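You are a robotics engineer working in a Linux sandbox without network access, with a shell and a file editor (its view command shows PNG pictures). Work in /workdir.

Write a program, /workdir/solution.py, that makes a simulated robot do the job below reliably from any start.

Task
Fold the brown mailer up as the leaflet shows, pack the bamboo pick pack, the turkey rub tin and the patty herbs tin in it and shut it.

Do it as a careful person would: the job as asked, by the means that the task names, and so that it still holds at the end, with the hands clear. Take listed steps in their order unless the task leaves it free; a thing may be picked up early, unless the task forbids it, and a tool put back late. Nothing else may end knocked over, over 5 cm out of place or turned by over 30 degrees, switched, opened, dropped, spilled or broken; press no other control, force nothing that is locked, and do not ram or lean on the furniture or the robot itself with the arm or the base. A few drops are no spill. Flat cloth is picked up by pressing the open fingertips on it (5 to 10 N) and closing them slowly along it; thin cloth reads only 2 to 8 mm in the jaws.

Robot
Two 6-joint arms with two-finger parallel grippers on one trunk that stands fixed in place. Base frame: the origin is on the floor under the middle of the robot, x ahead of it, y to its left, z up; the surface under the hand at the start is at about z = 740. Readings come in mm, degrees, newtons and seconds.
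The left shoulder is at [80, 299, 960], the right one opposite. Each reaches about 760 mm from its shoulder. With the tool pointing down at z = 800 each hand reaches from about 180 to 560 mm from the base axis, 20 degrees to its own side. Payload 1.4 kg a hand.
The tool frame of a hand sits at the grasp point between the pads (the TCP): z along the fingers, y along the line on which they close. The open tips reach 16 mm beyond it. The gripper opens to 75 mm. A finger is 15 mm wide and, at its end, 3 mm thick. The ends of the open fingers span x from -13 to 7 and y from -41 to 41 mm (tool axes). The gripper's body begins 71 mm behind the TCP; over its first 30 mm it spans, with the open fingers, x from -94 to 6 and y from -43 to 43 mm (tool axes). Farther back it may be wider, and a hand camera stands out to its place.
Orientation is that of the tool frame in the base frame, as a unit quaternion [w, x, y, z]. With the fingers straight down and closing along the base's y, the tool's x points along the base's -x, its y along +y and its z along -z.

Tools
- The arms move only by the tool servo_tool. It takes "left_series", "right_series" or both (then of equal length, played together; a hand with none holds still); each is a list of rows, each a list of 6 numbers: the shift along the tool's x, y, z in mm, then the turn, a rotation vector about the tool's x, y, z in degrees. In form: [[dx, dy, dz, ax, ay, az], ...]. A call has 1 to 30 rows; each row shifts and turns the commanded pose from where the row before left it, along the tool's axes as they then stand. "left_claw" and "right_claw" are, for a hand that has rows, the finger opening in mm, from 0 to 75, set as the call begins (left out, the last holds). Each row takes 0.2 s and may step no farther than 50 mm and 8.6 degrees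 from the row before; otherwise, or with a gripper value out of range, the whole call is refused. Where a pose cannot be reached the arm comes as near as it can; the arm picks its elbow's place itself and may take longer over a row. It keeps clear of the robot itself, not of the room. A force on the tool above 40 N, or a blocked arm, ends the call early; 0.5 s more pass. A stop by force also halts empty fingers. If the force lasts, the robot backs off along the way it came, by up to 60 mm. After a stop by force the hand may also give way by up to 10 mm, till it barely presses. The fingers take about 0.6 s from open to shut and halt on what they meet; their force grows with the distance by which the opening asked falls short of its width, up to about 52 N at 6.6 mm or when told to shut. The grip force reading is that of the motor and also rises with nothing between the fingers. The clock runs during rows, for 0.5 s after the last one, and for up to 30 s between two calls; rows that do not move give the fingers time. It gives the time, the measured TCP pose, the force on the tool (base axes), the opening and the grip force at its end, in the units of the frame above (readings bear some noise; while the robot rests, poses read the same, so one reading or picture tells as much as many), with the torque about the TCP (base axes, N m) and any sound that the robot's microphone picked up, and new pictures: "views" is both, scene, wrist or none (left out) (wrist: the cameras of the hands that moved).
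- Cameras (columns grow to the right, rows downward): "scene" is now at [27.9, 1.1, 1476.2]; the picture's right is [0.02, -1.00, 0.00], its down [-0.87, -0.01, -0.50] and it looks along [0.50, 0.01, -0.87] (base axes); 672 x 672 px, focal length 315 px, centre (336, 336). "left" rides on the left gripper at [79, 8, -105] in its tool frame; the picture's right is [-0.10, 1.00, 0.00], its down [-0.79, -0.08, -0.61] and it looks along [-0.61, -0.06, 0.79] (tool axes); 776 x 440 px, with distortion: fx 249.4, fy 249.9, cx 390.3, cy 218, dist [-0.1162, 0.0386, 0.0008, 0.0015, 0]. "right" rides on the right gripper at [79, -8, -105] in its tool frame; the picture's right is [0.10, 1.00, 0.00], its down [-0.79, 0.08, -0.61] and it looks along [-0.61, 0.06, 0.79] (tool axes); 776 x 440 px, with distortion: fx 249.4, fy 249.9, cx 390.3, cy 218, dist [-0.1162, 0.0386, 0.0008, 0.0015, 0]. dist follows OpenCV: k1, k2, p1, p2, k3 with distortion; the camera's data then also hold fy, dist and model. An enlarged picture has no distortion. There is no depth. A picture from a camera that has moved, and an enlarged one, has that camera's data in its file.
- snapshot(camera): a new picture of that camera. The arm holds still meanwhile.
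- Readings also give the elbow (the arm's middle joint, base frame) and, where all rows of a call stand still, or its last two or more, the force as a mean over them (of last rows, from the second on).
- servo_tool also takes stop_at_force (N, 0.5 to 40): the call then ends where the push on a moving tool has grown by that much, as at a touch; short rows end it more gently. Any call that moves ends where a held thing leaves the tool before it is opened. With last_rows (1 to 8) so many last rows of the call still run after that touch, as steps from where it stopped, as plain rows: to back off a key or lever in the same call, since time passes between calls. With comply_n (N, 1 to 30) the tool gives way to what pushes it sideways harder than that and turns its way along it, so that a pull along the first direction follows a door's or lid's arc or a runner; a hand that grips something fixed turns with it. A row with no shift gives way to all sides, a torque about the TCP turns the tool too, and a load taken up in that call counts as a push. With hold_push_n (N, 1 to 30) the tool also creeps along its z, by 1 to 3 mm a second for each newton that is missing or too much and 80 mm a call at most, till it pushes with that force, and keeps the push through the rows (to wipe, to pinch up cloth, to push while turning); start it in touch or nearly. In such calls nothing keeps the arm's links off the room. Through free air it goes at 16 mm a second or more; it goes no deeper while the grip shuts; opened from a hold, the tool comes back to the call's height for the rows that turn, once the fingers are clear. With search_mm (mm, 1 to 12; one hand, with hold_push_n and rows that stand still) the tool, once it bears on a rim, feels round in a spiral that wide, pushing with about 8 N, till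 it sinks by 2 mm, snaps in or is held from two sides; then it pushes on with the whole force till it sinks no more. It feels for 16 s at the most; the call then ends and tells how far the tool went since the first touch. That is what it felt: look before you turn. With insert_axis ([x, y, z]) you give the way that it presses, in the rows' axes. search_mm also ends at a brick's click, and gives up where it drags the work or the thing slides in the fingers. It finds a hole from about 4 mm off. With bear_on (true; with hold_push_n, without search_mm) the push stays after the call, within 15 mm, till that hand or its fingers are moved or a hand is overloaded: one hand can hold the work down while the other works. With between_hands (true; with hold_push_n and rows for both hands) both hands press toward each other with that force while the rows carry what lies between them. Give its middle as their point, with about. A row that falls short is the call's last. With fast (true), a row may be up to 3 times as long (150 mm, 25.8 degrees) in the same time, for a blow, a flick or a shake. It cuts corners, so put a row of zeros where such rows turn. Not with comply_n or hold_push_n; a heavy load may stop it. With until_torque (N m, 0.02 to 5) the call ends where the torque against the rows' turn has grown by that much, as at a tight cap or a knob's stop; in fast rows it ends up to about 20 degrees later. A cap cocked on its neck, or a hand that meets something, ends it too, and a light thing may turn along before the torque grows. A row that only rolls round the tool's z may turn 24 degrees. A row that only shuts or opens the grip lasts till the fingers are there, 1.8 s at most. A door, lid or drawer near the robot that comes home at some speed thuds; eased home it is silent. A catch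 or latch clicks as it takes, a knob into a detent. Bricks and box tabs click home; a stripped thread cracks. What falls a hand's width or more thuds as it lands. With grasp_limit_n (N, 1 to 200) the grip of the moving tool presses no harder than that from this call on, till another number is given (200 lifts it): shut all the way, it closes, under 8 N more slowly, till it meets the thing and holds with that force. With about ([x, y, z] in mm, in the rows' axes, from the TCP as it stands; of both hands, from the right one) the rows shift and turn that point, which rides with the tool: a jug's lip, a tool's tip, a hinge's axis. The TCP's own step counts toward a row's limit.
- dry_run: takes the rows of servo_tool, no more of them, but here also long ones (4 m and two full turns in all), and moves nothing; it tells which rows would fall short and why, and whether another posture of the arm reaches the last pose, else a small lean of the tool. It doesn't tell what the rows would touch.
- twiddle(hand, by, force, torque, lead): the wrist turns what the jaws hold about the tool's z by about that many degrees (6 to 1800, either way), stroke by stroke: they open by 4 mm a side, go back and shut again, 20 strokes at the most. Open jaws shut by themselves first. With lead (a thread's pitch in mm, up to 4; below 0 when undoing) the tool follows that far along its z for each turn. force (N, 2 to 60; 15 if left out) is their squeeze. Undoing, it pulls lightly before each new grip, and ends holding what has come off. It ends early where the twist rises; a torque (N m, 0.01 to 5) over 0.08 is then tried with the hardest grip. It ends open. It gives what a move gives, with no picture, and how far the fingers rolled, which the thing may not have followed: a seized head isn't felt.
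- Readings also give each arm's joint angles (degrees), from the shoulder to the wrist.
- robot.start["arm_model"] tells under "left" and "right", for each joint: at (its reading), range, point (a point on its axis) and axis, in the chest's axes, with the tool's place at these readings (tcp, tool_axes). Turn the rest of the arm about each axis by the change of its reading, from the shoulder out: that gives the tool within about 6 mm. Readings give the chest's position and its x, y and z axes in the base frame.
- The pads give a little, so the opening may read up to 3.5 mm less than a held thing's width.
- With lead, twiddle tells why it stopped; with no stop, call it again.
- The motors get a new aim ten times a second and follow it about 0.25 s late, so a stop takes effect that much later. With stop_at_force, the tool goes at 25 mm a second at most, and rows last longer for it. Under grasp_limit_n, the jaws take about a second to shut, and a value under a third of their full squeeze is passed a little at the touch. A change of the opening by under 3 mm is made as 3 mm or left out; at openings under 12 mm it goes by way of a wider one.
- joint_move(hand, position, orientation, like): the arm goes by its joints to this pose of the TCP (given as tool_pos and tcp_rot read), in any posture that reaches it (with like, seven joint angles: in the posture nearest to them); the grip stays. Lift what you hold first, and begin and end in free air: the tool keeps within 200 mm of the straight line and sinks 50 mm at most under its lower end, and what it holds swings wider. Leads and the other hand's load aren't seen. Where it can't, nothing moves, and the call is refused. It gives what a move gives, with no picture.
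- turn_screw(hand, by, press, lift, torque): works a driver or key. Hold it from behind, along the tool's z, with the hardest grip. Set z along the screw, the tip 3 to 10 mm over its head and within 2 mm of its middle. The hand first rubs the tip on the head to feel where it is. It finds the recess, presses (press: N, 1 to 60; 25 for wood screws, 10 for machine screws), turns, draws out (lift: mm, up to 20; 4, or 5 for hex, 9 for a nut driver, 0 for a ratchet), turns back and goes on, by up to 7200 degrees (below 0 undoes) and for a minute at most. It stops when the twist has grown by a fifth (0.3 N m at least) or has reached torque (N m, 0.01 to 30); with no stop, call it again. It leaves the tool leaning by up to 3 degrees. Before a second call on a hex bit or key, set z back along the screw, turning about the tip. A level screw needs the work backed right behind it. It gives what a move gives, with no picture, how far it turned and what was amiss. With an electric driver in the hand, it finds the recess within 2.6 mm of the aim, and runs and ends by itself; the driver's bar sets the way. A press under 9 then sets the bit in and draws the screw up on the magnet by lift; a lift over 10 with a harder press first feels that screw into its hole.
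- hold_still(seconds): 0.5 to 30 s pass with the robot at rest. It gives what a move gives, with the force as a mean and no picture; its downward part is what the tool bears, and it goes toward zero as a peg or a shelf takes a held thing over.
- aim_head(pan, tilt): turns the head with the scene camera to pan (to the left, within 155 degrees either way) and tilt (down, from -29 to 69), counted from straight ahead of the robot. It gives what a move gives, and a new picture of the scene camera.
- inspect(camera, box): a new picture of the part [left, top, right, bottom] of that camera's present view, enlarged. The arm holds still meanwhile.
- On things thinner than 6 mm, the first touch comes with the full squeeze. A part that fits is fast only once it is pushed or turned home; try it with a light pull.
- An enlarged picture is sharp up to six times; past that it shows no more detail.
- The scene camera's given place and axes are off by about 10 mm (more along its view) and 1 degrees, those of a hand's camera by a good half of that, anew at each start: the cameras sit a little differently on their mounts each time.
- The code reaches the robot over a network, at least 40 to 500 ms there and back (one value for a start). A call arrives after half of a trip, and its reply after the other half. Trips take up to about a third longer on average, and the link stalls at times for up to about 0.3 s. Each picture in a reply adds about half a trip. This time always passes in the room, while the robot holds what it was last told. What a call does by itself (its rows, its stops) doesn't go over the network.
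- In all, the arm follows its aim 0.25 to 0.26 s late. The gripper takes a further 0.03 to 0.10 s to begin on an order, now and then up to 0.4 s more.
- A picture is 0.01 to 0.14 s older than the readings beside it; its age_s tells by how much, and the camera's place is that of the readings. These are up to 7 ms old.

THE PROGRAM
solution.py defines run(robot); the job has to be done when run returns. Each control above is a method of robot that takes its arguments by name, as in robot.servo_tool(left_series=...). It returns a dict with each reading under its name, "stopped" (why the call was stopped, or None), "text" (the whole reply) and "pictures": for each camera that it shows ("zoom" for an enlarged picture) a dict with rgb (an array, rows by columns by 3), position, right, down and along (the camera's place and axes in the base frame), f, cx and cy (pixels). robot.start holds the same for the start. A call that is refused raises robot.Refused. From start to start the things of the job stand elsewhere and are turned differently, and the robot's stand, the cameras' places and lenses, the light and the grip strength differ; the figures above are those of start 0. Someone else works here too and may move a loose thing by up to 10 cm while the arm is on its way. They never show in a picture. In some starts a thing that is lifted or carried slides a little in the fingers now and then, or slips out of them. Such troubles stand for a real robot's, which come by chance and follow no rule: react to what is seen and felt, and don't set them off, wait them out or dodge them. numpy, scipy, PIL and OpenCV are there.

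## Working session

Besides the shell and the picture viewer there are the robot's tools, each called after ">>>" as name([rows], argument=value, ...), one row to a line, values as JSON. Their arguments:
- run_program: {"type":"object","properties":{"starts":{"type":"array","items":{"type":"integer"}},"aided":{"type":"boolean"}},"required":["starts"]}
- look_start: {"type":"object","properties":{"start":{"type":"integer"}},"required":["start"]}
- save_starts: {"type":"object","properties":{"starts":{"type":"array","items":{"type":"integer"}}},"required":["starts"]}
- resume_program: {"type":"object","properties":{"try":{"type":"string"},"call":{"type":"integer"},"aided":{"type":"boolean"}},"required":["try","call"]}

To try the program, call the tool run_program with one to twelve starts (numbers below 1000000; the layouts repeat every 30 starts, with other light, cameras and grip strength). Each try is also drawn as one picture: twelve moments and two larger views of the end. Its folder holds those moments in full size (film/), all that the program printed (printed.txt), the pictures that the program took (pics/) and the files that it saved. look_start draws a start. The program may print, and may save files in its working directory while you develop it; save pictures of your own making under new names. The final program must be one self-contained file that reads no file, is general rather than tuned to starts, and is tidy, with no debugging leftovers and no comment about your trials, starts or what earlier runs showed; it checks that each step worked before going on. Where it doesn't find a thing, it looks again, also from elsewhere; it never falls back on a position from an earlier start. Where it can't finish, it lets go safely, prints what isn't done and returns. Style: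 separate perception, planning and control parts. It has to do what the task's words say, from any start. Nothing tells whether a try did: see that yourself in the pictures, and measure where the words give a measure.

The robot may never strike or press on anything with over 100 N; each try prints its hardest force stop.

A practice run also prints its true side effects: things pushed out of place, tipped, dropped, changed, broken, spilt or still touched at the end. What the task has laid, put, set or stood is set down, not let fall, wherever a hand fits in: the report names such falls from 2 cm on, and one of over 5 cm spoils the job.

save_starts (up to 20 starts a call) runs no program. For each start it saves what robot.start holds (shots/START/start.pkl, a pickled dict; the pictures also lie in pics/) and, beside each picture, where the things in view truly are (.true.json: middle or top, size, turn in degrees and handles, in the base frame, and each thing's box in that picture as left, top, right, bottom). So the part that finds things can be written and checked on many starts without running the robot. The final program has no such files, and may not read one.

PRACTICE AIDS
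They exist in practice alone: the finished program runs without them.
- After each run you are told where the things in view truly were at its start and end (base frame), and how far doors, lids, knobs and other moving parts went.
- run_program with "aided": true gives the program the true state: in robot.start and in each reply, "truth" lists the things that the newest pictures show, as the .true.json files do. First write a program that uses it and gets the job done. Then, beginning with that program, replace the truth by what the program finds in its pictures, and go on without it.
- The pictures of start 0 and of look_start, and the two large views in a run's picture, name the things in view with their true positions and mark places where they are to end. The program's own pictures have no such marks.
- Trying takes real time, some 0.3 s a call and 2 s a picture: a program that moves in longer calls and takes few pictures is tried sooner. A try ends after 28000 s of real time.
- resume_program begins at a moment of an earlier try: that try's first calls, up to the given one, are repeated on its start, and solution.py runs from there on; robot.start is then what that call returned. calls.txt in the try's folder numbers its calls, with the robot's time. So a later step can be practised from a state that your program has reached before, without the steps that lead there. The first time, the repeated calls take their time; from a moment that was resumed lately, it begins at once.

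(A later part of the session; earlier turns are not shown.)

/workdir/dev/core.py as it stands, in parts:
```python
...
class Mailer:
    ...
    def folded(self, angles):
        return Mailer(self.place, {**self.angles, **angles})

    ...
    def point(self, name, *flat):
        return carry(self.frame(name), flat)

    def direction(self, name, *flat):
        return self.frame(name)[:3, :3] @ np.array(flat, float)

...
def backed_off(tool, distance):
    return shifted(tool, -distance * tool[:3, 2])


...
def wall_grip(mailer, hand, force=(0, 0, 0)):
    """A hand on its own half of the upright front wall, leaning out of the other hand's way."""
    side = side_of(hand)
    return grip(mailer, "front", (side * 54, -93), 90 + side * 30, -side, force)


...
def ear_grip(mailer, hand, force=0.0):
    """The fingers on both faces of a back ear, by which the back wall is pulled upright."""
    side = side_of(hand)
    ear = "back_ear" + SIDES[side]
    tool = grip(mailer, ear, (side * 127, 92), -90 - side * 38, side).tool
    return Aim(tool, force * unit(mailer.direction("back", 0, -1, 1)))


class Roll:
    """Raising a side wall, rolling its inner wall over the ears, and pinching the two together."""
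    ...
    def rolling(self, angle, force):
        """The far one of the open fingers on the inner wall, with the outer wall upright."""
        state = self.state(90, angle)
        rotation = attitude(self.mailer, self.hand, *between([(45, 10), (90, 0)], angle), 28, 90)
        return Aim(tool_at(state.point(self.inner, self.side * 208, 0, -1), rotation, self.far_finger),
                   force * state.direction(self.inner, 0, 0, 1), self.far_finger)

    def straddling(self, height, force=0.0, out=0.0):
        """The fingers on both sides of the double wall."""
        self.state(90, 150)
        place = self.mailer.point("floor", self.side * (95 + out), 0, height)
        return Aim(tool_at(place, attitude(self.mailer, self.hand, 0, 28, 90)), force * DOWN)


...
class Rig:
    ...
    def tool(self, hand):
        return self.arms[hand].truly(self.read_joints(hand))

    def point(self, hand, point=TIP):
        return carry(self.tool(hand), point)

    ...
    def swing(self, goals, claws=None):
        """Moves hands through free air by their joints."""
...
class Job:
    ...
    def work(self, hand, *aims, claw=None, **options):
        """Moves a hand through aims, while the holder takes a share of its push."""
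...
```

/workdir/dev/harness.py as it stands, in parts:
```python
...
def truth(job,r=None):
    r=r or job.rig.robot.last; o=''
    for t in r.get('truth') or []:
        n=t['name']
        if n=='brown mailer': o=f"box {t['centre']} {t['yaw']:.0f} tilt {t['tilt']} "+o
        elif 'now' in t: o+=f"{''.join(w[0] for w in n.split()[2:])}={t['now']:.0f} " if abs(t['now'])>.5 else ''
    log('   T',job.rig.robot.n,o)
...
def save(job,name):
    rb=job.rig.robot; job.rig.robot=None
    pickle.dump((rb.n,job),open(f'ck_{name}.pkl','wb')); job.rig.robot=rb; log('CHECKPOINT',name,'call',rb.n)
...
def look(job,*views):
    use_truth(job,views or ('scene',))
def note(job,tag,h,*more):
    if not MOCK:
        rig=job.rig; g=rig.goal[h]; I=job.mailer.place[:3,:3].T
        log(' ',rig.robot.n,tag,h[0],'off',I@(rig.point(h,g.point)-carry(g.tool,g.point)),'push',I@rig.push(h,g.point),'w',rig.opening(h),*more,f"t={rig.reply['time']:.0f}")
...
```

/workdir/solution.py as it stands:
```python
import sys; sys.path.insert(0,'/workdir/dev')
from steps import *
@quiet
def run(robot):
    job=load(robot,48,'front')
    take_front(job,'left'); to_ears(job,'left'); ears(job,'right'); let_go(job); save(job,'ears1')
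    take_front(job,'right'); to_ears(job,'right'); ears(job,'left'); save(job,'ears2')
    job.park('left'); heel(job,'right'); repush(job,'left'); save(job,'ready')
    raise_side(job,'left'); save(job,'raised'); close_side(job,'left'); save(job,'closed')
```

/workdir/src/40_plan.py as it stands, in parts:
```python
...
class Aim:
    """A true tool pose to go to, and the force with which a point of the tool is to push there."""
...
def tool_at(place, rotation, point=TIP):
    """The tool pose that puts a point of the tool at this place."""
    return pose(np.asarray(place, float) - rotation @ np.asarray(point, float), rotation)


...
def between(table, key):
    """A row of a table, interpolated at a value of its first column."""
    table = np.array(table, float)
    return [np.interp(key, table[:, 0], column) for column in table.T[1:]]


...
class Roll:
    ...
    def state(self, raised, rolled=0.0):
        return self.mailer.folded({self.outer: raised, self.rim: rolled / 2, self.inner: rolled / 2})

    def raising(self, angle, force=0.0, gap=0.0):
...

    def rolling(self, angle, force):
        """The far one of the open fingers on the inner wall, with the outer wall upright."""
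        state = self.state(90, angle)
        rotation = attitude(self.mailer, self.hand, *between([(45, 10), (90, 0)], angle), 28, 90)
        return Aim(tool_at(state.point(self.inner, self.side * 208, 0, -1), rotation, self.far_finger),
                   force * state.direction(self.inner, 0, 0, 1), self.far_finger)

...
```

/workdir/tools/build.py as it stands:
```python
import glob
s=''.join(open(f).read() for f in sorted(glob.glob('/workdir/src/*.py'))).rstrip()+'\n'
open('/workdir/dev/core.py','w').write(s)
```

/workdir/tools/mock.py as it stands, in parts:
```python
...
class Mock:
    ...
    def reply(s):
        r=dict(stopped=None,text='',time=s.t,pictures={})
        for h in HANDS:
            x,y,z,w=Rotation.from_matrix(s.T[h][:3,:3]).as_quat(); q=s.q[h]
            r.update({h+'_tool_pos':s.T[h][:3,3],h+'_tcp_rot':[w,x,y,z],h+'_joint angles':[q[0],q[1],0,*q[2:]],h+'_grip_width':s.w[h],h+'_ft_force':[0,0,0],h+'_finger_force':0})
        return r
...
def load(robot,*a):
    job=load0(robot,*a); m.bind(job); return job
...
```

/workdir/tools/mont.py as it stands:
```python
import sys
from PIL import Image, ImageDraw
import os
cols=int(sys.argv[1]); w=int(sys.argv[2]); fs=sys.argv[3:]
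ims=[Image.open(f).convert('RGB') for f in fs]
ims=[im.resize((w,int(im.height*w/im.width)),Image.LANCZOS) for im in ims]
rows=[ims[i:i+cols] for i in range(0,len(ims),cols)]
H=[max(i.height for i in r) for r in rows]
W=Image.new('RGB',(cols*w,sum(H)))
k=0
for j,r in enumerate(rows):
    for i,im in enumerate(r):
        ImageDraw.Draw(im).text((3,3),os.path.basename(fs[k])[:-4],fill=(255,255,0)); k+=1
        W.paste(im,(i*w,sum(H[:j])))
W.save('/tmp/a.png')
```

```bash
cd /workdir; cat tools/mock.py tools/mock_check.py; cat dev/vis.py | head -80; cat runs/050_start14/log.txt | tail -40
```

```text
"""Runs solution.py against a perfect kinematic robot without pictures: catches reach errors."""
import sys,os,pickle,glob,runpy,traceback; sys.path.insert(0,'/workdir/dev'); os.chdir('/tmp'); open('log.txt','w')
import harness, core
from core import *
class Mock:
    Refused=Exception; start=None
    def bind(s,job): s.job=job; s.rig=job.rig; s.T=dict(job.rig.sent); s.q={h:job.rig.read_joints(h) for h in HANDS}; s.w={h:job.rig.opening(h) for h in HANDS}; s.t=0
    def reply(s):
        r=dict(stopped=None,text='',time=s.t,pictures={})
        for h in HANDS:
            x,y,z,w=Rotation.from_matrix(s.T[h][:3,:3]).as_quat(); q=s.q[h]
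            r.update({h+'_tool_pos':s.T[h][:3,3],h+'_tcp_rot':[w,x,y,z],h+'_joint angles':[q[0],q[1],0,*q[2:]],h+'_grip_width':s.w[h],h+'_ft_force':[0,0,0],h+'_finger_force':0})
        return r
    def servo_tool(s,**k):
        for h in HANDS:
            for row in k.get(h+'_series',[]):
                assert np.linalg.norm(row[:3])<=50 and np.linalg.norm(row[3:])<=8.6,row
            s.w[h]=k.get(h+'_claw',s.w[h])
        if os.environ.get('GAP'): import vis; print('gap',s.rig.robot.n,round(vis.hands_gap(s.rig.arms,s.q,s.w)),{h[0]:s.T[h][:3,3].round() for h in HANDS},{h[0]:s.q[h].round() for h in HANDS})
        for h in HANDS:
            if k.get(h+'_series'): s.q[h]=s.rig.joints[h]; s.T[h]=s.rig.arms[h].as_read(s.q[h])
        s.t+=.7+.2*max(len(k.get(h+'_series',[])) for h in HANDS)
        return s.reply()
    def hold_still(s,**k): return s.reply()
    def snapshot(s,camera,box=None):
        p=dict(rgb=np.zeros((8,8,3),np.uint8),position=[0,0,1500],right=[0,-1,0],down=[-1,0,0],along=[0,0,-1],f=300,cx=4,cy=4); r=s.reply(); r['pictures']={camera:p,'zoom':p}; return r
    inspect=snapshot
m=Mock(); m.start=pickle.load(open('/workdir/shots/14/start.pkl','rb')); load0=harness.load; init0=core.Job.__init__
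def init(job,robot): init0(job,robot); m.bind(job)
core.Job.__init__=init
def load(robot,*a):
    job=load0(robot,*a); m.bind(job); return job
harness.load=load; harness.MOCK=True; core.Job.calibrate=lambda *a,**k:None
exec(open('/workdir/tools/mock_check.py').read())
try: runpy.run_path(sys.argv[1] if len(sys.argv)>1 else '/workdir/solution.py')['run'](m); print('mock ok',round(m.t),'s')
except Exception as e: print('MOCK FAIL',[f'{os.path.basename(f.filename)}:{f.lineno}' for f in traceback.extract_tb(e.__traceback__) if 'solution' in f.filename or 'core' in f.filename],repr(e))
# clearance checks along mocked moves; CL=limit (mm), DRAW=call,call,.. -> /tmp/a.png
import vis
LIM=float(os.environ.get('CL',6)); DRAW=[int(v) for v in os.environ.get('DRAW','').split(',') if v]; IMS=[]
LAST=[None]; frame0=Mailer.frame; aim0=Aim.__init__
def frame(s,n): LAST[0]=s; return frame0(s,n)
def aim_init(s,*a,**k): aim0(s,*a,**k); s.state=LAST[0]
Mailer.frame=frame; Aim.__init__=aim_init
follow0=Rig.follow; swing0=Rig.swing
def where():
    return '>'.join(f'{f.name}:{f.lineno}' for f in traceback.extract_stack() if ('solution' in f.filename or f.filename.endswith('core.py') or 'steps' in f.filename) and f.name not in('work','line'))[-46:]
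def check(rig,samples,claws):
    keep=LAST[0]; worst={}; ws={h:(claws or {}).get(h,m.w[h]) for h in HANDS}; q=dict(rig.joints); gap=1e9; marg=99
    for tools,state in samples:
        for h,T in tools.items():
            r=rig.arms[h].solve(T,q[h]); q[h]=q[h] if r is None else r; marg=min(marg,rig.arms[h].margin(q[h]))
            for k,v in vis.clear(T,ws[h],state,h,LIM,tipz=-3).items():
                if h==m.job.holder and k in('floor','table') or k==getattr(m.job,'gripped',0): continue
                if '@' not in k and v[0]<worst.get((h[0],k),(99,))[0]: worst[h[0],k]=v[:2]
            P=carry(T,vis.hand_cloud(ws[h],h)[0]); d=np.hypot(np.maximum(P[:,0]-135,0),np.maximum(np.abs(P[:,2]-880)-15,0)).min()
            if d<25 and d<worst.get((h[0],'plate'),(99,))[0]: worst[h[0],'plate']=(round(d),'')
        gap=min(gap,vis.hands_gap(rig.arms,q,ws))
    txt=' '.join(f'{h}:{k}={v[0]:.0f}{v[1]}' for (h,k),v in worst.items())+(f' GAP={gap:.0f}' if gap<25 else '')+(f' JOINT={marg:.0f}{[q[h].round().tolist() for h in tools]}' if marg<8 else '')
    if txt or os.environ.get('ALL'): print(rig.robot.n+1,where(),txt)
    if rig.robot.n+1 in DRAW:
        tools,state=samples[-1]; IMS.append(vis.draw(state,[(rig.arms[h].truly(q[h]),ws[h],h) for h in HANDS])); cv2.imwrite('/tmp/a.png',np.vstack(IMS))
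    LAST[0]=keep
def mix(a,b,t): return Mailer(blend(a.place,b.place,t),{k:a.angles[k]+t*(b.angles[k]-a.angles[k]) for k in a.angles})
def follow(rig,paths,speed=120,claws=None,**k):
    hs=[h for h in paths if h!=m.job.holder] or list(paths); h=hs[0]; prev={g:rig.goal[g].tool for g in paths}; ps=None; samples=[]
    for i in range(max(map(len,paths.values()))):
        a={g:p[min(i,len(p)-1)] for g,p in paths.items()}; st=getattr(a[h],'state',None) or m.job.mailer; T={g:getattr(x,'tool',x) for g,x in a.items()}
        if ps is not None or not isinstance(a[h],Aim): samples.append(({g:blend(prev[g],T[g],.5) for g in T},mix(ps or st,st,.5)))
        samples.append((T,st)); prev,ps=T,st
    check(rig,samples,claws); return follow0(rig,paths,speed,claws,**k)
def swing(rig,goals,claws=None):
    ends={h:rig.arms[h].solve(g,ready_joints(h)) for h,g in goals.items()}
    if all(e is not None for e in ends.values()):
        check(rig,[({h:rig.arms[h].truly(rig.joints[h]+t*(e-rig.joints[h])) for h,e in ends.items()},m.job.mailer) for t in np.linspace(.15,1,7)],claws)
    return swing0(rig,goals,claws)
Rig.follow=follow; Rig.swing=swing
"""Offline hand model, clearances and drawings."""
import sys; sys.path.insert(0,'/workdir/dev')
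from core import *
from scipy.spatial import cKDTree, ConvexHull
def finger_section(z): return np.interp(-z,[-16,0,20,50,71],[-7,-13,-32,-62,-94]), 3+0.22*(16-z)
def hand_parts(w,hand='left'):
    parts=[]; zs=[16,0,-20,-50,-71]
    for s in (-1,1):
        for a,b in zip(zs,zs[1:]):
            parts.append(('f+' if s>0 else 'f-',np.array([[x,s*y,z] for z in (a,b) for x in (finger_section(z)[0],6) for y in (w/2,w/2+finger_section(z)[1])])))
    box=lambda x0,x1,y0,y1,z0,z1:np.array([[x,y,z] for x in (x0,x1) for y in (y0,y1) for z in (z0,z1)],float)
    h=max(45,w/2+22); parts.append(('rail',box(-94,6,-h,h,-105,-71)))
    parts.append(('motor',np.array([[-44+32*cos(a),32*sin(a),z] for a in range(0,360,45) for z in (-105,-250)])))
    c=8 if hand=='left' else -8
    parts.append(('cam',box(70,100,c-16,c+16,-126,-95))); parts.append(('boom',box(-10,80,-14,14,-135,-115)))
    return parts
_cache={}
def hand_cloud(w,hand='left'):
    k=(round(w),hand)
    if k not in _cache:
        rng=np.random.default_rng(0); pts=[];names=[]
        for n,p in hand_parts(w,hand):
            H=ConvexHull(p); q=[p]
            for t in H.simplices:
                a,b,c=p[t]; m=int(max(np.linalg.norm(b-a),np.linalg.norm(c-a),np.linalg.norm(c-b))/(3 if p[:,2].max()>-10 else 7))+1
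                q.append(np.array([a+(b-a)*i/m+(c-a)*j/m for i in range(m+1) for j in range(m+1-i)]))
            q=np.unique(np.round(np.vstack(q)/(1 if p[:,2].max()>-10 else 2))*(1 if p[:,2].max()>-10 else 2),axis=0); pts.append(q); names+=[n]*len(q)
        _cache[k]=(np.vstack(pts),np.array(names))
    return _cache[k]
def panel_dist(p,panel):
    """signed-ish distance of points (flat frame) to the slab of a panel"""
    o=panel.outline; a=o; b=np.roll(o,-1,0); d=b-a
    r=p[:,None,:2]-a[None]; t=np.clip((r*d).sum(-1)/(d*d).sum(-1),0,1); e=np.linalg.norm(r-t[...,None]*d,axis=-1).min(1)
    cross=((a[None,:,1]>p[:,None,1])!=(b[None,:,1]>p[:,None,1]))&(p[:,None,0]<d[None,:,0]*(p[:,None,1]-a[None,:,1])/(d[None,:,1]+1e-12)+a[None,:,0])
    e[cross.sum(1)%2==1]=0; h=np.abs(p[:,2]-1.5)-1.5
    return np.where(e==0,h,np.hypot(e,np.maximum(h,0)))
def clear(tool,w,mailer,hand='left',limit=8,tipz=8):
    """{panel: (dist, part, tool point)} for what comes nearer than limit; tips (z>tipz) are listed apart"""
    pts,names=hand_cloud(w,hand); P=carry(tool,pts); out={}
    for n,F in [(n,mailer.frame(n)) for n in PANELS]:
        q=carry(inverse(F),P); near=np.abs(q[:,2])<limit+3
        if not near.any(): continue
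        d=panel_dist(q[near],PANELS[n]); tip=pts[near][:,2]>tipz
        for tag,m in (('',~tip),('@tip',tip)):
            if m.any() and d[m].min()<limit: i=np.flatnonzero(m)[d[m].argmin()]; out[n+tag]=(round(d[i],1),names[near][i],pts[near][i].round().astype(int).tolist())
    z=P[:,2]-TABLE_Z; m=pts[:,2]<=tipz
    if z[m].min()<limit: out['table']=(round(z[m].min(),1),names[m][z[m].argmin()])
    return out
def arm_cloud(arm,q,w,hand):
    tool,pts,_=arm.chain(q); c=[carry(tool,hand_cloud(w,hand)[0][::3])]; r=[np.zeros(len(c[0]))]
    for a,b in ((pts[2],pts[3]),(pts[3],pts[4])): c.append(a+np.linspace(0,1,15)[:,None]*(b-a)); r.append(np.full(15,40.))
    return np.vstack(c),np.concatenate(r)
def hands_gap(arms,qs,ws):
    (a,ra),(b,rb)=[arm_cloud(arms[h],qs[h],ws[h],h) for h in HANDS]; best=1e9
    for m in (rb==0,rb>0):
        d,i=cKDTree(b[m]).query(a); best=min(best,(d-ra-rb[m][i]).min())
    return best
def draw(mailer,tools,views=((-150,25),(-90,0),(180,0),(180,89)),size=330,span=460,centre=(0,30,70),extra=()):
    """tools: list of (pose, opening, hand). views: (azimuth of the eye in the mailer frame, elevation)."""
    ims=[]; I=inverse(mailer.place)
    polys=[]
    for n,F in [(n,mailer.frame(n)) for n in PANELS]: o=PANELS[n].outline; polys.append((carry(I@F,np.c_[o,np.full(len(o),1.5)]),(90,150,205),False))
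    for T,w,h in tools:
        for n,p in hand_parts(w,h): polys.append((carry(I@T,p),(200,120,60) if h=='left' else (90,170,90),True))
    for p in extra: polys.append((np.asarray(p,float),(60,60,220),True))
    for az,el in views:
        eye=rot_z(az)@rot_y(-el)@[1,0,0]; r=rot_z(az)@[0,1,0]; u=np.cross(eye,r); im=np.full((size,size,3),255,np.uint8)
        for p,col,hull in sorted(polys,key=lambda t:t[0].mean(0)@eye):
            q=((np.c_[(p-centre)@r,-(p-centre)@u]*size/span+size/2)*8).astype(np.int32)
            if hull: q=cv2.convexHull(q)[:,0]
            o=im.copy(); cv2.fillPoly(o,[q],col,cv2.LINE_AA,3); im=cv2.addWeighted(o,.55,im,.45,0); cv2.polylines(im,[q],True,tuple(int(c*.5) for c in col),1,cv2.LINE_AA,3)
        ims.append(im)
    return np.hstack(ims)
def nominal_arms():
    import pickle; s=pickle.load(open('/workdir/shots/14/start.pkl','rb'))
    return {h:ArmModel(s['arm_model'][h],np.array(s['chest position']),inverse(read_pose(s,h))@camera_pose(s['pictures'][h])) for h in HANDS}
ARMS=nominal_arms()
def reach(hand,T):
    a=ARMS[hand]; q=a.solve(T,ready_joints(hand),a.as_read)
    return (None,-99) if q is None else (q,round(a.margin(q)))
  169 swept r off [ 3.6  0.  -0. ] push [-1.6  2.2 -2.4] w 0.0 lag 2 t=280
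   T 170 [422.2   0.4] -98.8  back_ear+=154 front=79 front_ear-=-1 back=72 front_ear+=84 rim+=1 lid=-5
   T 173 [422.3   0.6] -98.7  front=79 front_ear-=-1 back=72 back_ear-=-5 front_ear+=84 inner+=1 wing-=11 rim+=1
CHECKPOINT ears1 call 177
  180 at r off [ 0.2 -0.8  0.2] push [-1.   0.6 -1.7] w 44.8 t=296
  181 grip r off [-1.8  1.4  1.9] push [-1.   0.6 -1.9] w 2.4 59.6 t=298
   T 184 [424.   -0.5] -81.6  front_ear+=84 front=79 back_ear+=79 rim+=1 back=71 inner+=1 wing-=11 front_ear-=-1
  187 swept l off [ 1.7 -8.2 -0.1] push [-0.1 -0.9  0.1] w 0.0 lag -10 t=309
   T 188 [425.8  -1.3] -82.4  front_ear-=166 front_ear+=84 front=79 back_ear+=79 back_ear-=-5 back=71 rim+=1
   T 191 [425.1  -1.4] -82.0  front_ear+=84 front=79 back_ear+=79 rim+=1 back=71 front_ear-=86 inner+=1
  194 swept l off [-0.9  2.7 -0.9] push [0.1 0.9 0.2] w 0.0 lag -3 t=324
   T 195 [424.7  -1. ] -81.7  back_ear-=159 front_ear+=84 front=79 back=74 front_ear-=86 wing-=10 back_ear+=79 lid=-6
   T 198 [424.5  -1.2] -81.7  front_ear+=84 front=79 back_ear+=79 rim+=1 back=74 front_ear-=86 inner+=1
CHECKPOINT ears2 call 198
  201 heeled r off [ 3.  -4.5 -2.2] push [-0.1  0.5 -3. ] w 2.4 t=337
   T 201 box [428.0, -7.0, 810.0] -85 tilt 44 rfe=84 fw=78 rbe=79 rwt=1 bw=74 lfe=85 riw=1 l=-6 lbe=82 
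   T 204 [425.5  -4.6] -90.6  front_ear+=84 front=86 back_ear+=79 rim+=1 back=73 inner+=1 front_ear-=85 lid=-6 back_ear-=82
  207 ear l off [-0.5  3.5  0.1] push [0.2 0.2 0.1] w 2.4 t=349
   T 207 box [440.0, 1.0, 741.0] -90 tilt 0 lbe=82 rfe=84 fw=86 low=18 lfe=85 llw=8 bw=71 rbe=79 
  208 up l off [ 1.1  0.4 -0.5] push [-0.3 -2.4 -2.4] w 2.4 t=351
   T 208 box [439.0, 1.0, 741.0] -90 tilt 0 lbe=88 rfe=84 low=18 lfe=85 fw=86 llw=8 rbe=79 bw=89 
   T 213 [425.3  -4.6] -90.4  front_ear+=84 front=86 back_ear+=79 rim+=1 back=82 inner+=1 front_ear-=85 lid=-6
CHECKPOINT ready call 213
  216 raised l off [ 3.9 -1.5 -0.6] push [0.4 0.4 0.6] w 0.0 t=364
   T 217 [425.2  -4.4] -90.3  inner-=6 front_ear+=84 rim-=7 front=86 wing-=8 outer-=87 front_ear-=89 back_ear-=89 back_ear+=79 rim+=1 lid=-6
CHECKPOINT raised call 217
  218 open l off [7.  1.9 2.9] push [ 0.8  0.5 -1.9] w 74.8 t=366
   T 218 box [439.0, 1.0, 741.0] -90 tilt 0 liw=14 lwt=35 rfe=84 fw=86 low=90 lfe=90 llw=8 lbe=90 rbe=79 rwt=1 l=-6 
  219 122 l off [-5.6  0.4 -4.7] push [-2.  -0.7 -1.2] w 74.8 t=369
   T 219 box [439.0, 1.0, 741.0] -90 tilt 0 lwt=63 low=90 liw=70 lfe=90 lbe=90 rfe=84 fw=86 llw=8 rbe=79 bw=82 rwt=1 
  220 40 l off [ 2.4 -4.6 -5.5] push [-1.1 -0.2 -0.6] w 57.2 t=370
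   T 220 box [439.0, 1.0, 741.0] -90 tilt 0 low=88 liw=83 lfe=89 lwt=68 lbe=89 rfe=84 fw=86 rbe=79 bw=82 llw=8 rwt=1 
  221 22 l off [ 3.  -5.3 -5.3] push [-1.1  0.1 -0.9] w 43.5 t=371
   T 221 box [439.0, 1.0, 741.0] -90 tilt 0 low=89 liw=91 lfe=89 lwt=68 lbe=89 rfe=84 fw=86 rbe=79 bw=82 llw=8 rwt=1 
  222 pinch l off [-0.4 -6.1 -7.2] push [-0.7 -0.3 -0.1] w 9.2 19.1 t=373
   T 222 box [439.0, 1.0, 741.0] -90 tilt 0 low=90 liw=111 lfe=90 lwt=69 lbe=90 rfe=84 fw=86 rbe=79 bw=82 llw=8 rwt=1 
  223 hard l off [-0.9 -6.7 -6.4] push [-0.7 -0.1 -5.8] w 8.9 17.2 t=374
   T 224 [425.3  -4.6] -90.5  outer-=90 inner-=111 front_ear-=90 rim-=69 back_ear-=90 front_ear+=84 front=86 back_ear+=79 back=82 wing-=8
   T 225 box [439.0, 1.0, 741.0] -90 tilt 0 low=88 liw=94 lfe=89 lwt=57 lbe=89 rfe=84 fw=86 rbe=79 bw=82 llw=8 
CHECKPOINT closed call 225
```

View /workdir/start0/pics/000_scene.png

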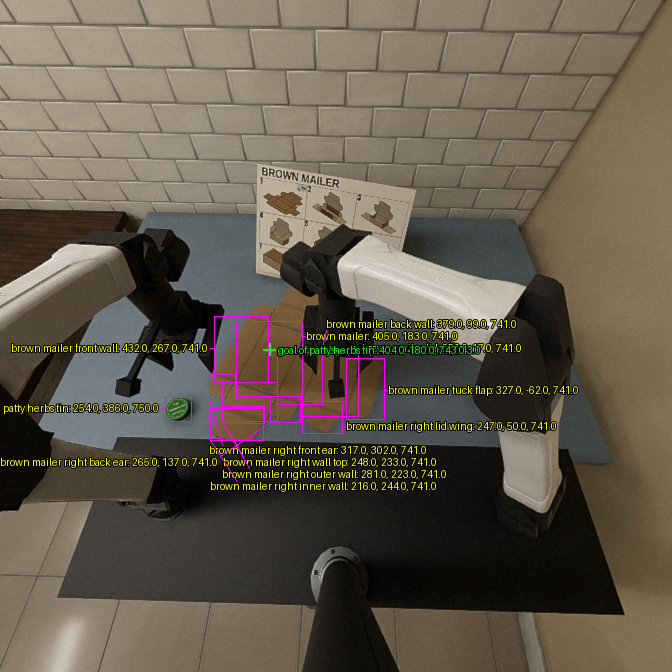

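```bash
cd /workdir; cat > solution.py <<'EOF'
import sys; sys.path.insert(0,'/workdir/dev')
from steps import *
@quiet
def run(robot):
    job=load(robot,50,'raised'); rig=job.rig; h='left'; g='right'; r=Roll(job.mailer,h); job.gripped='front'
    job.work(h,r.rolling(45,3.0),claw=75,wait=2)
    job.work(h,*[r.rolling(v,3.6) for v in (60,75,90,105,122)],speed=60); job.note('122',h); truth(job)
    job.work(h,r.straddling(28,3),r.straddling(25,3),claw=48,speed=60,wait=3); job.note('48',h); truth(job)
    job.holder=None; m=job.mailer.folded({'front':88,'outer-':90,'rim-':70,'inner-':85})
    job.work(g,wall_grip(m,g)); T=rig.tool(g); job.work(g,T,claw=35,wait=2); job.work(g,backed_off(T,75),speed=150); job.mailer=m; job.look(); job.gripped='back_ear+'
    m=job.mailer; b=m.angles['back']; G=ear_grip(m,g)
    rig.swing({g:backed_off(G.tool,70)},claws={g:40}); job.work(g,G,speed=90); job.work(g,G,claw=0,grasp_limit_n=30,wait=4); job.note('ear',g); truth(job)
    st=lambda v:m.folded({'back':v,'back_ear+':85})
    job.work(g,ear_grip(st(86),g,1),ear_grip(st(90),g,4),speed=60); job.note('up',g); job.look(); save(job,'pulled')
    r=Roll(job.mailer,h)
    job.work(h,r.straddling(24,3),claw=25,wait=4); job.note('25',h); truth(job)
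    job.work(h,r.straddling(23,3),claw=16,wait=4); job.note('16',h); truth(job)
    job.work(h,r.straddling(22,3),claw=0,wait=4); job.note('pinch',h,rig.reply[h+'_finger_force']); job.look(h)
    job.work(h,r.straddling(22),claw=60,wait=3); job.look()
EOF
python3 tools/build.py; python3 tools/mock.py
```

```text
220 run:8 l:inner-=-2rail
228 run:16 l:inner-=-2f-
229 run:17 l:front_ear-=6f+ l:outer-=3f+ l:rim-=4f+ l:inner-=-2f-
230 run:18 l:back_ear-=2f- l:front_ear-=-1f+ l:outer-=-1f+ l:rim-=-1f- l:inner-=-2f-
mock ok 24 s
```

>>> resume_program(try="050_start14", call=217, aided=true)

```text
start 14: the program ran to its end; ended at 392 s after 18 calls; force stops 0; side effects: kit right back ear is still touched; kit left inner is still touched; picture: runs/051_start14/film.png
truly, at the start (base frame, mm): brown mailer middle [439.0, 76.0, 741.0], turned -91.0 degrees; bamboo pick pack middle [556.0, -266.0, 749.0], turned -41.0 degrees; brown mailer inside top [443.0, 76.0, 743.0], turned -91.0 degrees; turkey rub tin middle [604.0, 272.0, 750.0], turned 77.0 degrees; patty herbs tin middle [692.0, 356.0, 750.0], turned 65.0 degrees; brown mailer right front ear middle [350.0, -42.0, 741.0], turned to -0.0 degrees (shut 90.0, open 0.0); brown mailer left inner wall middle [444.0, 275.0, 741.0], turned to 0.0 degrees (shut 90.0, open 0.0); brown mailer left front ear middle [356.0, 198.0, 741.0], turned to -0.0 degrees (shut 90.0, open 0.0); brown mailer left wall top middle [443.0, 241.0, 741.0], turned to 0.0 degrees (shut 90.0, open 0.0); brown mailer right inner wall middle [434.0, -123.0, 741.0], turned to 0.0 degrees (shut 90.0, open 0.0); brown mailer right wall top middle [435.0, -89.0, 741.0], turned to 0.0 degrees (shut 90.0, open 0.0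); brown mailer left outer wall middle [443.0, 206.0, 741.0], turned to -0.0 degrees (shut 90.0, open 0.0); brown mailer right outer wall middle [436.0, -54.0, 741.0], turned to -0.0 degrees (shut 90.0, open 0.0); brown mailer front wall middle [352.0, 78.0, 741.0], turned to -0.0 degrees (shut 90.0, open 0.0); brown mailer left back ear middle [529.0, 194.0, 741.0], turned to 0.0 degrees (shut 90.0, open 0.0); brown mailer right back ear middle [523.0, -46.0, 741.0], turned to 0.0 degrees (shut 90.0, open 0.0)
truly, at the end (base frame, mm): brown mailer middle [443.0, 28.0, 742.0], turned -95.0 degrees; bamboo pick pack middle [541.0, -288.0, 749.0], turned -16.0 degrees; brown mailer inside top [447.0, 28.0, 743.0], turned -95.0 degrees; turkey rub tin middle [556.0, 243.0, 750.0], turned 81.0 degrees; patty herbs tin middle [692.0, 356.0, 750.0], turned 65.0 degrees; brown mailer left inner wall middle [449.0, 103.0, 787.0], turned to 92.8 degrees (shut 90.0, open 0.0); brown mailer left outer wall middle [451.0, 127.0, 774.0], turned to 87.4 degrees (shut 90.0, open 0.0); brown mailer right back ear middle [466.0, -74.0, 772.0], turned to 80.3 degrees (shut 90.0, open 0.0); brown mailer left front ear middle [413.0, 126.0, 776.0], turned to 88.9 degrees (shut 90.0, open 0.0); brown mailer left wall top middle [451.0, 126.0, 808.0], turned to 47.3 degrees (shut 90.0, open 0.0); brown mailer right front ear middle [398.0, -66.0, 775.0], turned to 84.2 degrees (shut 90.0, open 0.0); brown mailer right outer wall middle [432.0, -102.0, 742.0], turned to 0.6 degrees (shut 90.0, open 0.0); brown mailer right wall top middle [429.0, -136.0, 742.0], turned to 0.9 degrees (shut 90.0, open 0.0); brown mailer right lid wing middle [496.0, -87.0, 859.0], turned to 0.0 degrees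 (shut 90.0, open 0.0); brown mailer front wall middle [381.0, 33.0, 773.0], turned to 80.1 degrees (shut 90.0, open 0.0); brown mailer right inner wall middle [426.0, -171.0, 743.0], turned to 1.0 degrees (shut 90.0, open 0.0)
truly, parts that move: brown mailer right front ear turns from 90 (shut) to 0 (open) degrees: -0 at the start, -0.9 to 163.8 on the way, 84.2 at the end; brown mailer left inner wall turns from 90 (shut) to 0 (open) degrees: 0 at the start, 0 to 122.2 on the way, 92.8 at the end; brown mailer left front ear turns from 90 (shut) to 0 (open) degrees: -0 at the start, -0.9 to 166.5 on the way, 88.9 at the end; brown mailer left wall top turns from 90 (shut) to 0 (open) degrees: 0 at the start, 0 to 68.2 on the way, 47.3 at the end; brown mailer right inner wall turns from 90 (shut) to 0 (open) degrees: 0 at the start, 0 to 1.1 on the way, 1 at the end; brown mailer right wall top turns from 90 (shut) to 0 (open) degrees: 0 at the start, 0 to 1 on the way, 0.9 at the end; brown mailer left outer wall turns from 90 (shut) to 0 (open) degrees: -0 at the start, -0 to 90.4 on the way, 87.4 at the end; brown mailer right outer wall turns from 90 (shut) to 0 (open) degrees: -0 at the start, -0 to 0.7 on the way, 0.6 at the end
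```

```bash
cd /workdir; cat runs/051_start14/log.txt; ls runs/051_start14/pics; python3 tools/mont.py 3 1200 $(ls runs/051_start14/pics/*.png | tail -3)
```

```text
  219 122 l off [-6.2 -1.  -5.5] push [-1.8 -0.9 -1.1] w 74.8 t=369
   T 219 box [439.0, 1.0, 741.0] -90 tilt 0 lwt=63 low=90 liw=71 lfe=90 rfe=84 lbe=90 fw=86 llw=8 rbe=79 bw=82 rwt=1 
  220 48 l off [-0.3 -3.9 -6.3] push [-1.  -0.4 -0. ] w 48.3 t=371
   T 220 box [439.0, 1.0, 741.0] -90 tilt 0 low=89 liw=89 lfe=89 lwt=68 lbe=89 rfe=84 fw=86 rbe=79 bw=82 llw=8 rwt=1 
   T 224 [425.4  13.8] -91.0  inner-=83 outer-=87 front_ear-=89 rim-=57 back_ear-=89 front_ear+=84 front=81 back=81 back_ear+=79 wing-=8
  227 ear r off [-0.  -0.9  0.6] push [-0.4  0.4 -0.6] w 2.4 t=383
   T 227 box [438.0, 21.0, 741.0] -90 tilt 0 liw=83 rbe=79 low=88 lfe=89 lwt=58 lbe=89 rfe=84 rwt=1 fw=78 bw=81 
  228 up r off [-2.3 -4.7 -0.8] push [-0.3 -1.5 -4. ] w 2.4 t=384
   T 229 [423.6  15.6] -91.4  inner-=83 back_ear+=85 outer-=88 front_ear-=89 rim-=58 back_ear-=89 front_ear+=84 rim+=1 front=78 back=90
CHECKPOINT pulled call 229
  230 25 l off [  2.6  -8.1 -10.4] push [-1.5 -1.2  2.2] w 28.1 t=386
   T 230 box [437.0, 25.0, 743.0] -91 tilt 1 liw=106 low=89 rbe=83 lfe=89 lwt=55 lbe=90 rfe=84 row=1 rwt=1 fw=78 bw=90 
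  231 16 l off [ -2.1  -9.  -10.1] push [-0.7 -0.5  1.1] w 17.3 t=388
   T 231 box [437.0, 25.0, 743.0] -91 tilt 1 low=90 liw=116 rbe=84 lfe=90 lwt=55 lbe=90 rfe=84 row=1 rwt=1 fw=79 bw=91 
  232 pinch l off [-5.4 -9.6 -9.9] push [-0.3 -0.3  0.6] w 8.6 21.3 t=390
   T 233 [423.   18.9] -91.6 tilt 1 outer-=90 inner-=122 back_ear+=84 front_ear-=90 rim-=57 back_ear-=90 front_ear+=84 rim+=1 front=80
   T 235 [428.8  22.3] -95.3  inner-=93 outer-=87 back_ear+=80 front_ear-=89 rim-=47 back_ear-=89 front_ear+=84 rim+=1 front=80
264_zoom.json
264_zoom.png
272_zoom.json
272_zoom.png
277_zoom.json
277_zoom.png
282_left.json
282_left.png
284_zoom.json
284_zoom.png
```

View /tmp/a.png

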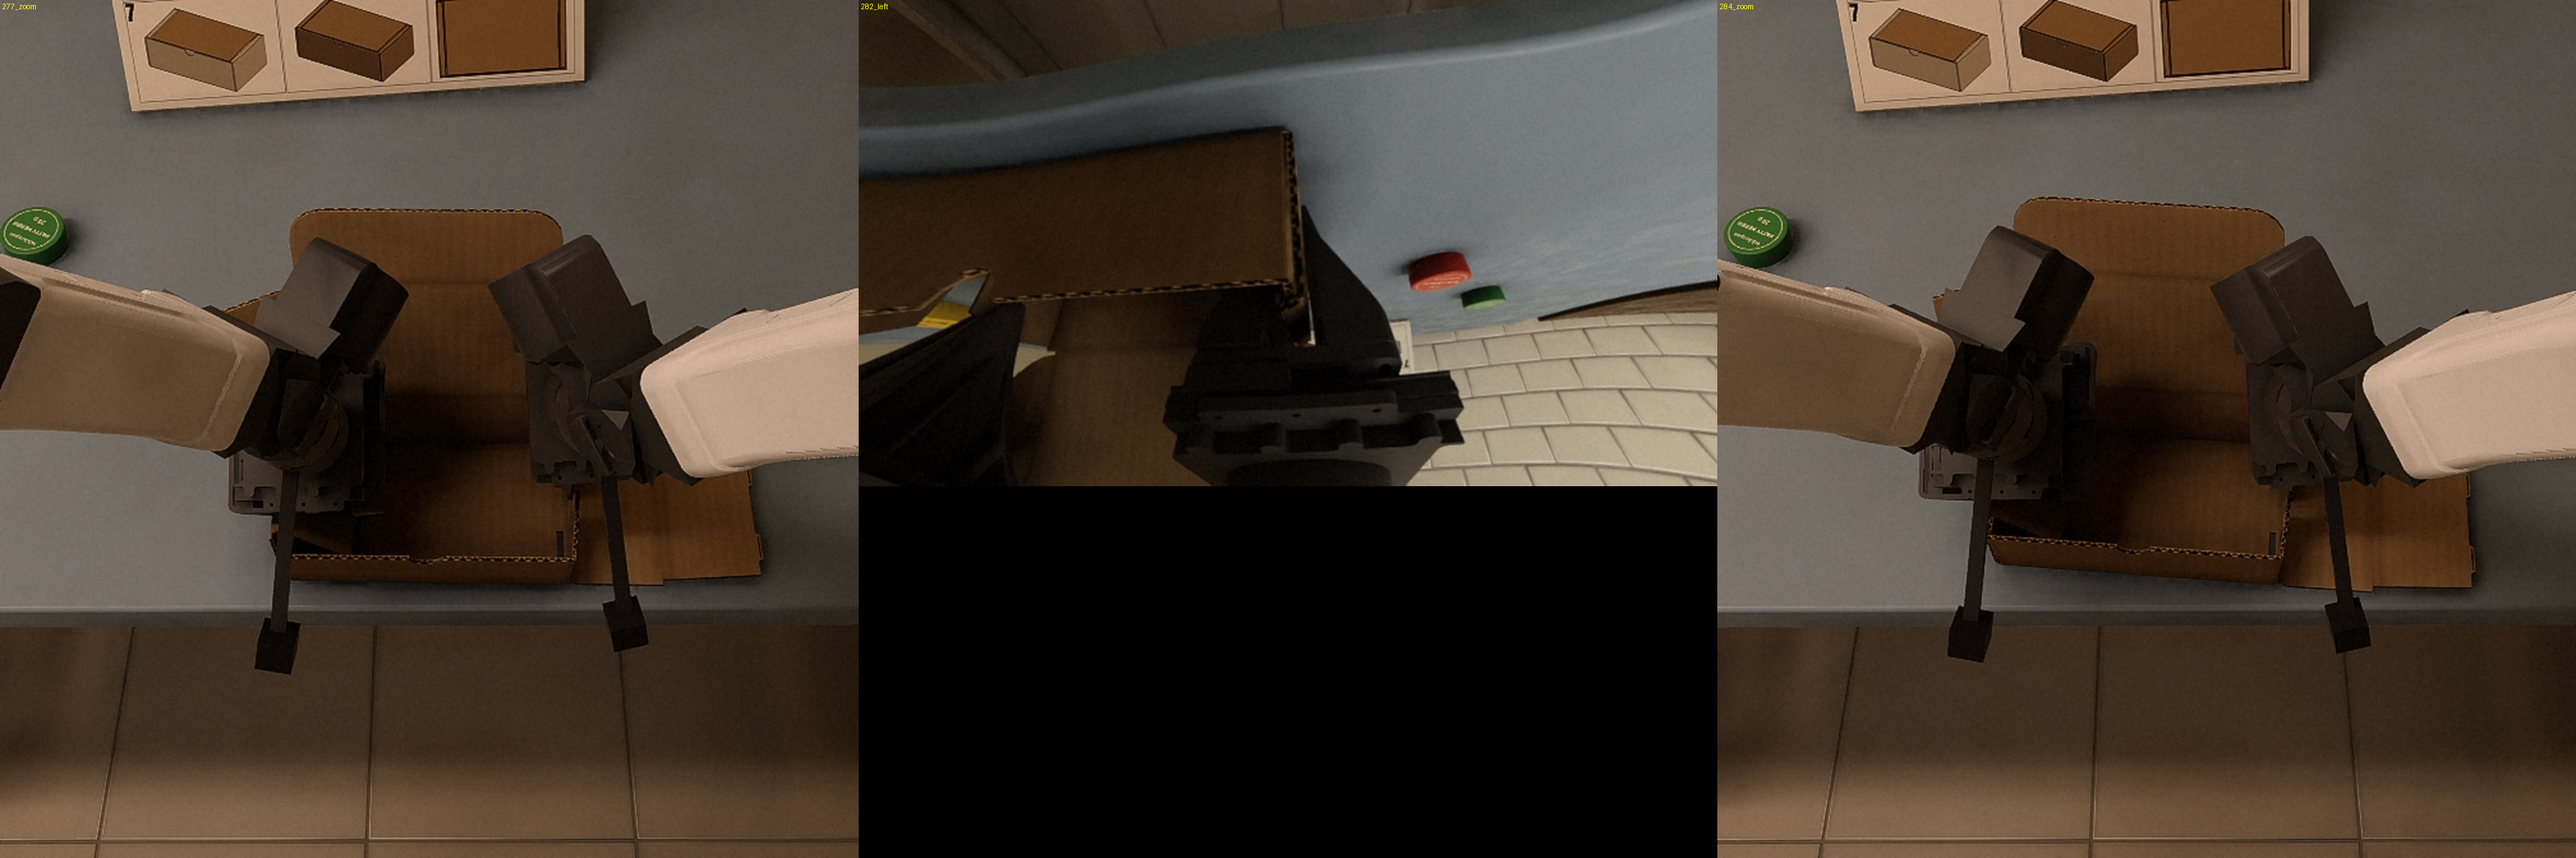

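```bash
cd /workdir; python3 - <<'EOF'
import re
s=open('src/40_plan.py').read()
s=s.replace('''        return self.mailer.folded({self.outer: raised, self.rim: rolled / 2, self.inner: rolled / 2})
''','''        rim = min(0.7 * rolled, 90)
        return self.mailer.folded({self.outer: raised, self.rim: rim, self.inner: rolled - rim})
''')
s=s.replace('''    def rolling(self, angle, force):
        """The far one of the open fingers on the inner wall, with the outer wall upright."""
        state = self.state(90, angle)
''','''    def rolling(self, angle):
        """The far one of the open fingers on the inner wall.  It drags toward the wall's end, so that the rim folds."""
        state, lever = self.state(90, angle), between([(45, 26), (130, 42)], angle)[0]
''')
s=s.replace('''        return Aim(tool_at(state.point(self.inner, self.side * 208, 0, -1), rotation, self.far_finger),
                   force * state.direction(self.inner, 0, 0, 1), self.far_finger)''','''        return Aim(tool_at(state.point(self.inner, self.side * (168 + lever), 0, -1), rotation, self.far_finger),
                   125 / lever * state.direction(self.inner, self.side * 0.6, 0, 1), self.far_finger)''')
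open('src/40_plan.py','w').write(s)
EOF
cat > solution.py <<'EOF'
import sys; sys.path.insert(0,'/workdir/dev')
from steps import *
@quiet
def run(robot):
    job=load(robot,50,'raised'); rig=job.rig; h='left'; g='right'; r=Roll(job.mailer,h); job.gripped='front'
    job.work(h,r.rolling(45),claw=75,wait=2); job.note('45',h); truth(job)
    job.work(h,*[r.rolling(v) for v in (60,75,90)],speed=60); job.note('90',h); truth(job)
    job.work(h,*[r.rolling(v) for v in (105,120,130)],speed=60); job.note('130',h); truth(job)
    job.work(h,r.straddling(28,4),claw=40,speed=60,wait=2); job.note('40',h); truth(job)
    job.work(h,r.straddling(20,5),claw=22,speed=30,wait=2); job.note('22',h); truth(job); save(job,'w22')
    job.work(h,r.straddling(14,6),claw=12,speed=30,wait=2); job.note('12',h); truth(job)
    job.work(h,r.straddling(14,6),claw=0,wait=4); job.note('pinch',h,rig.reply[h+'_finger_force']); job.look(h)
    job.work(h,r.straddling(22),claw=60,wait=3); truth(job)
EOF
python3 tools/build.py; python3 tools/mock.py
```

```text
221 run:9 l:inner-=-1rail
222 run:10 l:outer-=2f+ l:rim-=3f+ l:inner-=-2rail
223 run:11 l:back_ear-=4f+ l:front_ear-=4f+ l:outer-=-2f+ l:rim-=-2f+ l:inner-=-2rail
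224 run:12 l:back_ear-=0f- l:front_ear-=-1f+ l:outer-=-2f+ l:rim-=-1f+ l:inner-=-2f-
225 run:13 l:inner-=-2rail
mock ok 13 s
```

>>> resume_program(try="050_start14", call=217, aided=true)

```text
start 14: the program ran to its end; ended at 378 s after 9 calls; force stops 0; side effects: kit front is still touched; kit left inner is still touched; picture: runs/052_start14/film.png
truly, at the start (base frame, mm): brown mailer middle [439.0, 76.0, 741.0], turned -91.0 degrees; bamboo pick pack middle [556.0, -266.0, 749.0], turned -41.0 degrees; brown mailer inside top [443.0, 76.0, 743.0], turned -91.0 degrees; turkey rub tin middle [604.0, 272.0, 750.0], turned 77.0 degrees; patty herbs tin middle [692.0, 356.0, 750.0], turned 65.0 degrees; brown mailer right front ear middle [350.0, -42.0, 741.0], turned to -0.0 degrees (shut 90.0, open 0.0); brown mailer left inner wall middle [444.0, 275.0, 741.0], turned to 0.0 degrees (shut 90.0, open 0.0); brown mailer left front ear middle [356.0, 198.0, 741.0], turned to -0.0 degrees (shut 90.0, open 0.0); brown mailer left wall top middle [443.0, 241.0, 741.0], turned to 0.0 degrees (shut 90.0, open 0.0); brown mailer right inner wall middle [434.0, -123.0, 741.0], turned to 0.0 degrees (shut 90.0, open 0.0); brown mailer right wall top middle [435.0, -89.0, 741.0], turned to 0.0 degrees (shut 90.0, open 0.0); brown mailer left outer wall middle [443.0, 206.0, 741.0], turned to -0.0 degrees (shut 90.0, open 0.0); brown mailer right outer wall middle [436.0, -54.0, 741.0], turned to -0.0 degrees (shut 90.0, open 0.0); brown mailer front wall middle [352.0, 78.0, 741.0], turned to -0.0 degrees (shut 90.0, open 0.0); brown mailer left back ear middle [529.0, 194.0, 741.0], turned to 0.0 degrees (shut 90.0, open 0.0);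 brown mailer right back ear middle [523.0, -46.0, 741.0], turned to 0.0 degrees (shut 90.0, open 0.0)
truly, at the end (base frame, mm): brown mailer middle [439.0, 1.0, 741.0], turned -90.0 degrees; bamboo pick pack middle [541.0, -288.0, 749.0], turned -16.0 degrees; brown mailer inside top [443.0, 1.0, 743.0], turned -90.0 degrees; turkey rub tin middle [556.0, 243.0, 750.0], turned 81.0 degrees; patty herbs tin middle [692.0, 356.0, 750.0], turned 65.0 degrees; brown mailer left outer wall middle [439.0, 100.0, 773.0], turned to 88.2 degrees (shut 90.0, open 0.0); brown mailer left inner wall middle [439.0, 81.0, 782.0], turned to 97.2 degrees (shut 90.0, open 0.0); brown mailer left front ear middle [406.0, 96.0, 773.0], turned to 89.3 degrees (shut 90.0, open 0.0); brown mailer left wall top middle [439.0, 99.0, 807.0], turned to 54.9 degrees (shut 90.0, open 0.0); brown mailer left back ear middle [475.0, 96.0, 775.0], turned to 89.1 degrees (shut 90.0, open 0.0); brown mailer right front ear middle [406.0, -96.0, 773.0], turned to 84.4 degrees (shut 90.0, open 0.0); brown mailer front wall middle [381.0, 1.0, 773.0], turned to 86.0 degrees (shut 90.0, open 0.0); brown mailer right outer wall middle [439.0, -129.0, 742.0], turned to 0.2 degrees (shut 90.0, open 0.0); brown mailer right back ear middle [476.0, -98.0, 775.0], turned to 79.2 degrees (shut 90.0, open 0.0); brown mailer back wall middle [500.0, 1.0, 773.0], turned to 82.2 degrees (shut 90.0, open 0.0); brown mailer left lid wing middle [515.0, 111.0, 858.0], turned to 7.7 degrees (shut 90.0, open 0.0)
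truly, parts that move: brown mailer right front ear turns from 90 (shut) to 0 (open) degrees: -0 at the start, -0 to 84.4 on the way, 84.4 at the end; brown mailer left inner wall turns from 90 (shut) to 0 (open) degrees: 0 at the start, 0 to 112.7 on the way, 97.2 at the end; brown mailer left front ear turns from 90 (shut) to 0 (open) degrees: -0 at the start, -0 to 90.2 on the way, 89.3 at the end; brown mailer left wall top turns from 90 (shut) to 0 (open) degrees: 0 at the start, 0 to 67.2 on the way, 54.9 at the end; brown mailer right inner wall turns from 90 (shut) to 0 (open) degrees: 0 at the start, 0 to 0 on the way, 0 at the end; brown mailer right wall top turns from 90 (shut) to 0 (open) degrees: 0 at the start, 0 to 1 on the way, 1 at the end; brown mailer left outer wall turns from 90 (shut) to 0 (open) degrees: -0 at the start, -0 to 90.4 on the way, 88.2 at the end; brown mailer right outer wall turns from 90 (shut) to 0 (open) degrees: -0 at the start, -0 to 0.2 on the way, 0.2 at the end
```

```bash
cd /workdir; cat runs/052_start14/log.txt
```

```text
  218 45 l off [23.7  2.8 11.5] push [ 0.9  0.1 -1. ] w 74.8 t=366
   T 218 box [439.0, 1.0, 741.0] -90 tilt 0 liw=15 lwt=41 rfe=84 fw=86 low=90 lfe=90 lbe=90 llw=8 rbe=79 l=-6 
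  219 90 l off [13.3  2.4  3.1] push [-0.4 -0.2 -2.5] w 74.8 t=368
   T 219 box [439.0, 1.0, 741.0] -90 tilt 0 lwt=63 liw=26 rfe=84 low=90 lfe=90 fw=86 lbe=90 llw=8 rbe=79 bw=82 
  220 130 l off [-3.9 -2.3 -6.7] push [-1.5 -0.9 -0.6] w 74.8 t=370
   T 220 box [439.0, 1.0, 741.0] -90 tilt 0 low=90 lwt=66 liw=75 lfe=90 lbe=90 rfe=84 fw=86 rbe=79 llw=8 bw=82 
  221 40 l off [-1.9 -7.2 -8.8] push [-1.2 -0.3 -0.4] w 54.3 t=371
   T 221 box [439.0, 1.0, 741.0] -90 tilt 0 low=88 lfe=89 liw=90 lwt=66 rfe=84 lbe=89 fw=86 rbe=79 bw=82 llw=8 
  222 22 l off [ -1.4 -12.1 -12.6] push [-1.4 -0.5 -0. ] w 33.8 t=373
   T 222 box [439.0, 1.0, 741.0] -90 tilt 0 lfe=89 low=89 liw=101 lwt=67 rfe=84 lbe=89 fw=86 rbe=79 bw=82 rwt=1 
CHECKPOINT w22 call 222
  223 12 l off [ -0.  -12.4  -8.1] push [-1.3  0.8 -3.8] w 13.8 t=374
   T 223 box [439.0, 1.0, 741.0] -90 tilt 0 lfe=90 low=90 liw=109 rfe=84 lwt=67 lbe=90 fw=86 rbe=79 bw=82 rwt=1 
  224 pinch l off [ -2.2 -12.2  -8.1] push [-0.8  0.8 -4.2] w 8.6 25.4 t=376
   T 225 [425.3  -4.5] -90.5  front_ear-=90 outer-=90 inner-=113 rim-=67 front_ear+=84 back_ear-=90 front=86 back_ear+=79 back=82 rim+=1
   T 226 box [439.0, 1.0, 741.0] -90 tilt 0 low=88 liw=97 lfe=89 lwt=55 lbe=89 rfe=84 fw=86 rbe=79 bw=82 llw=8 
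```

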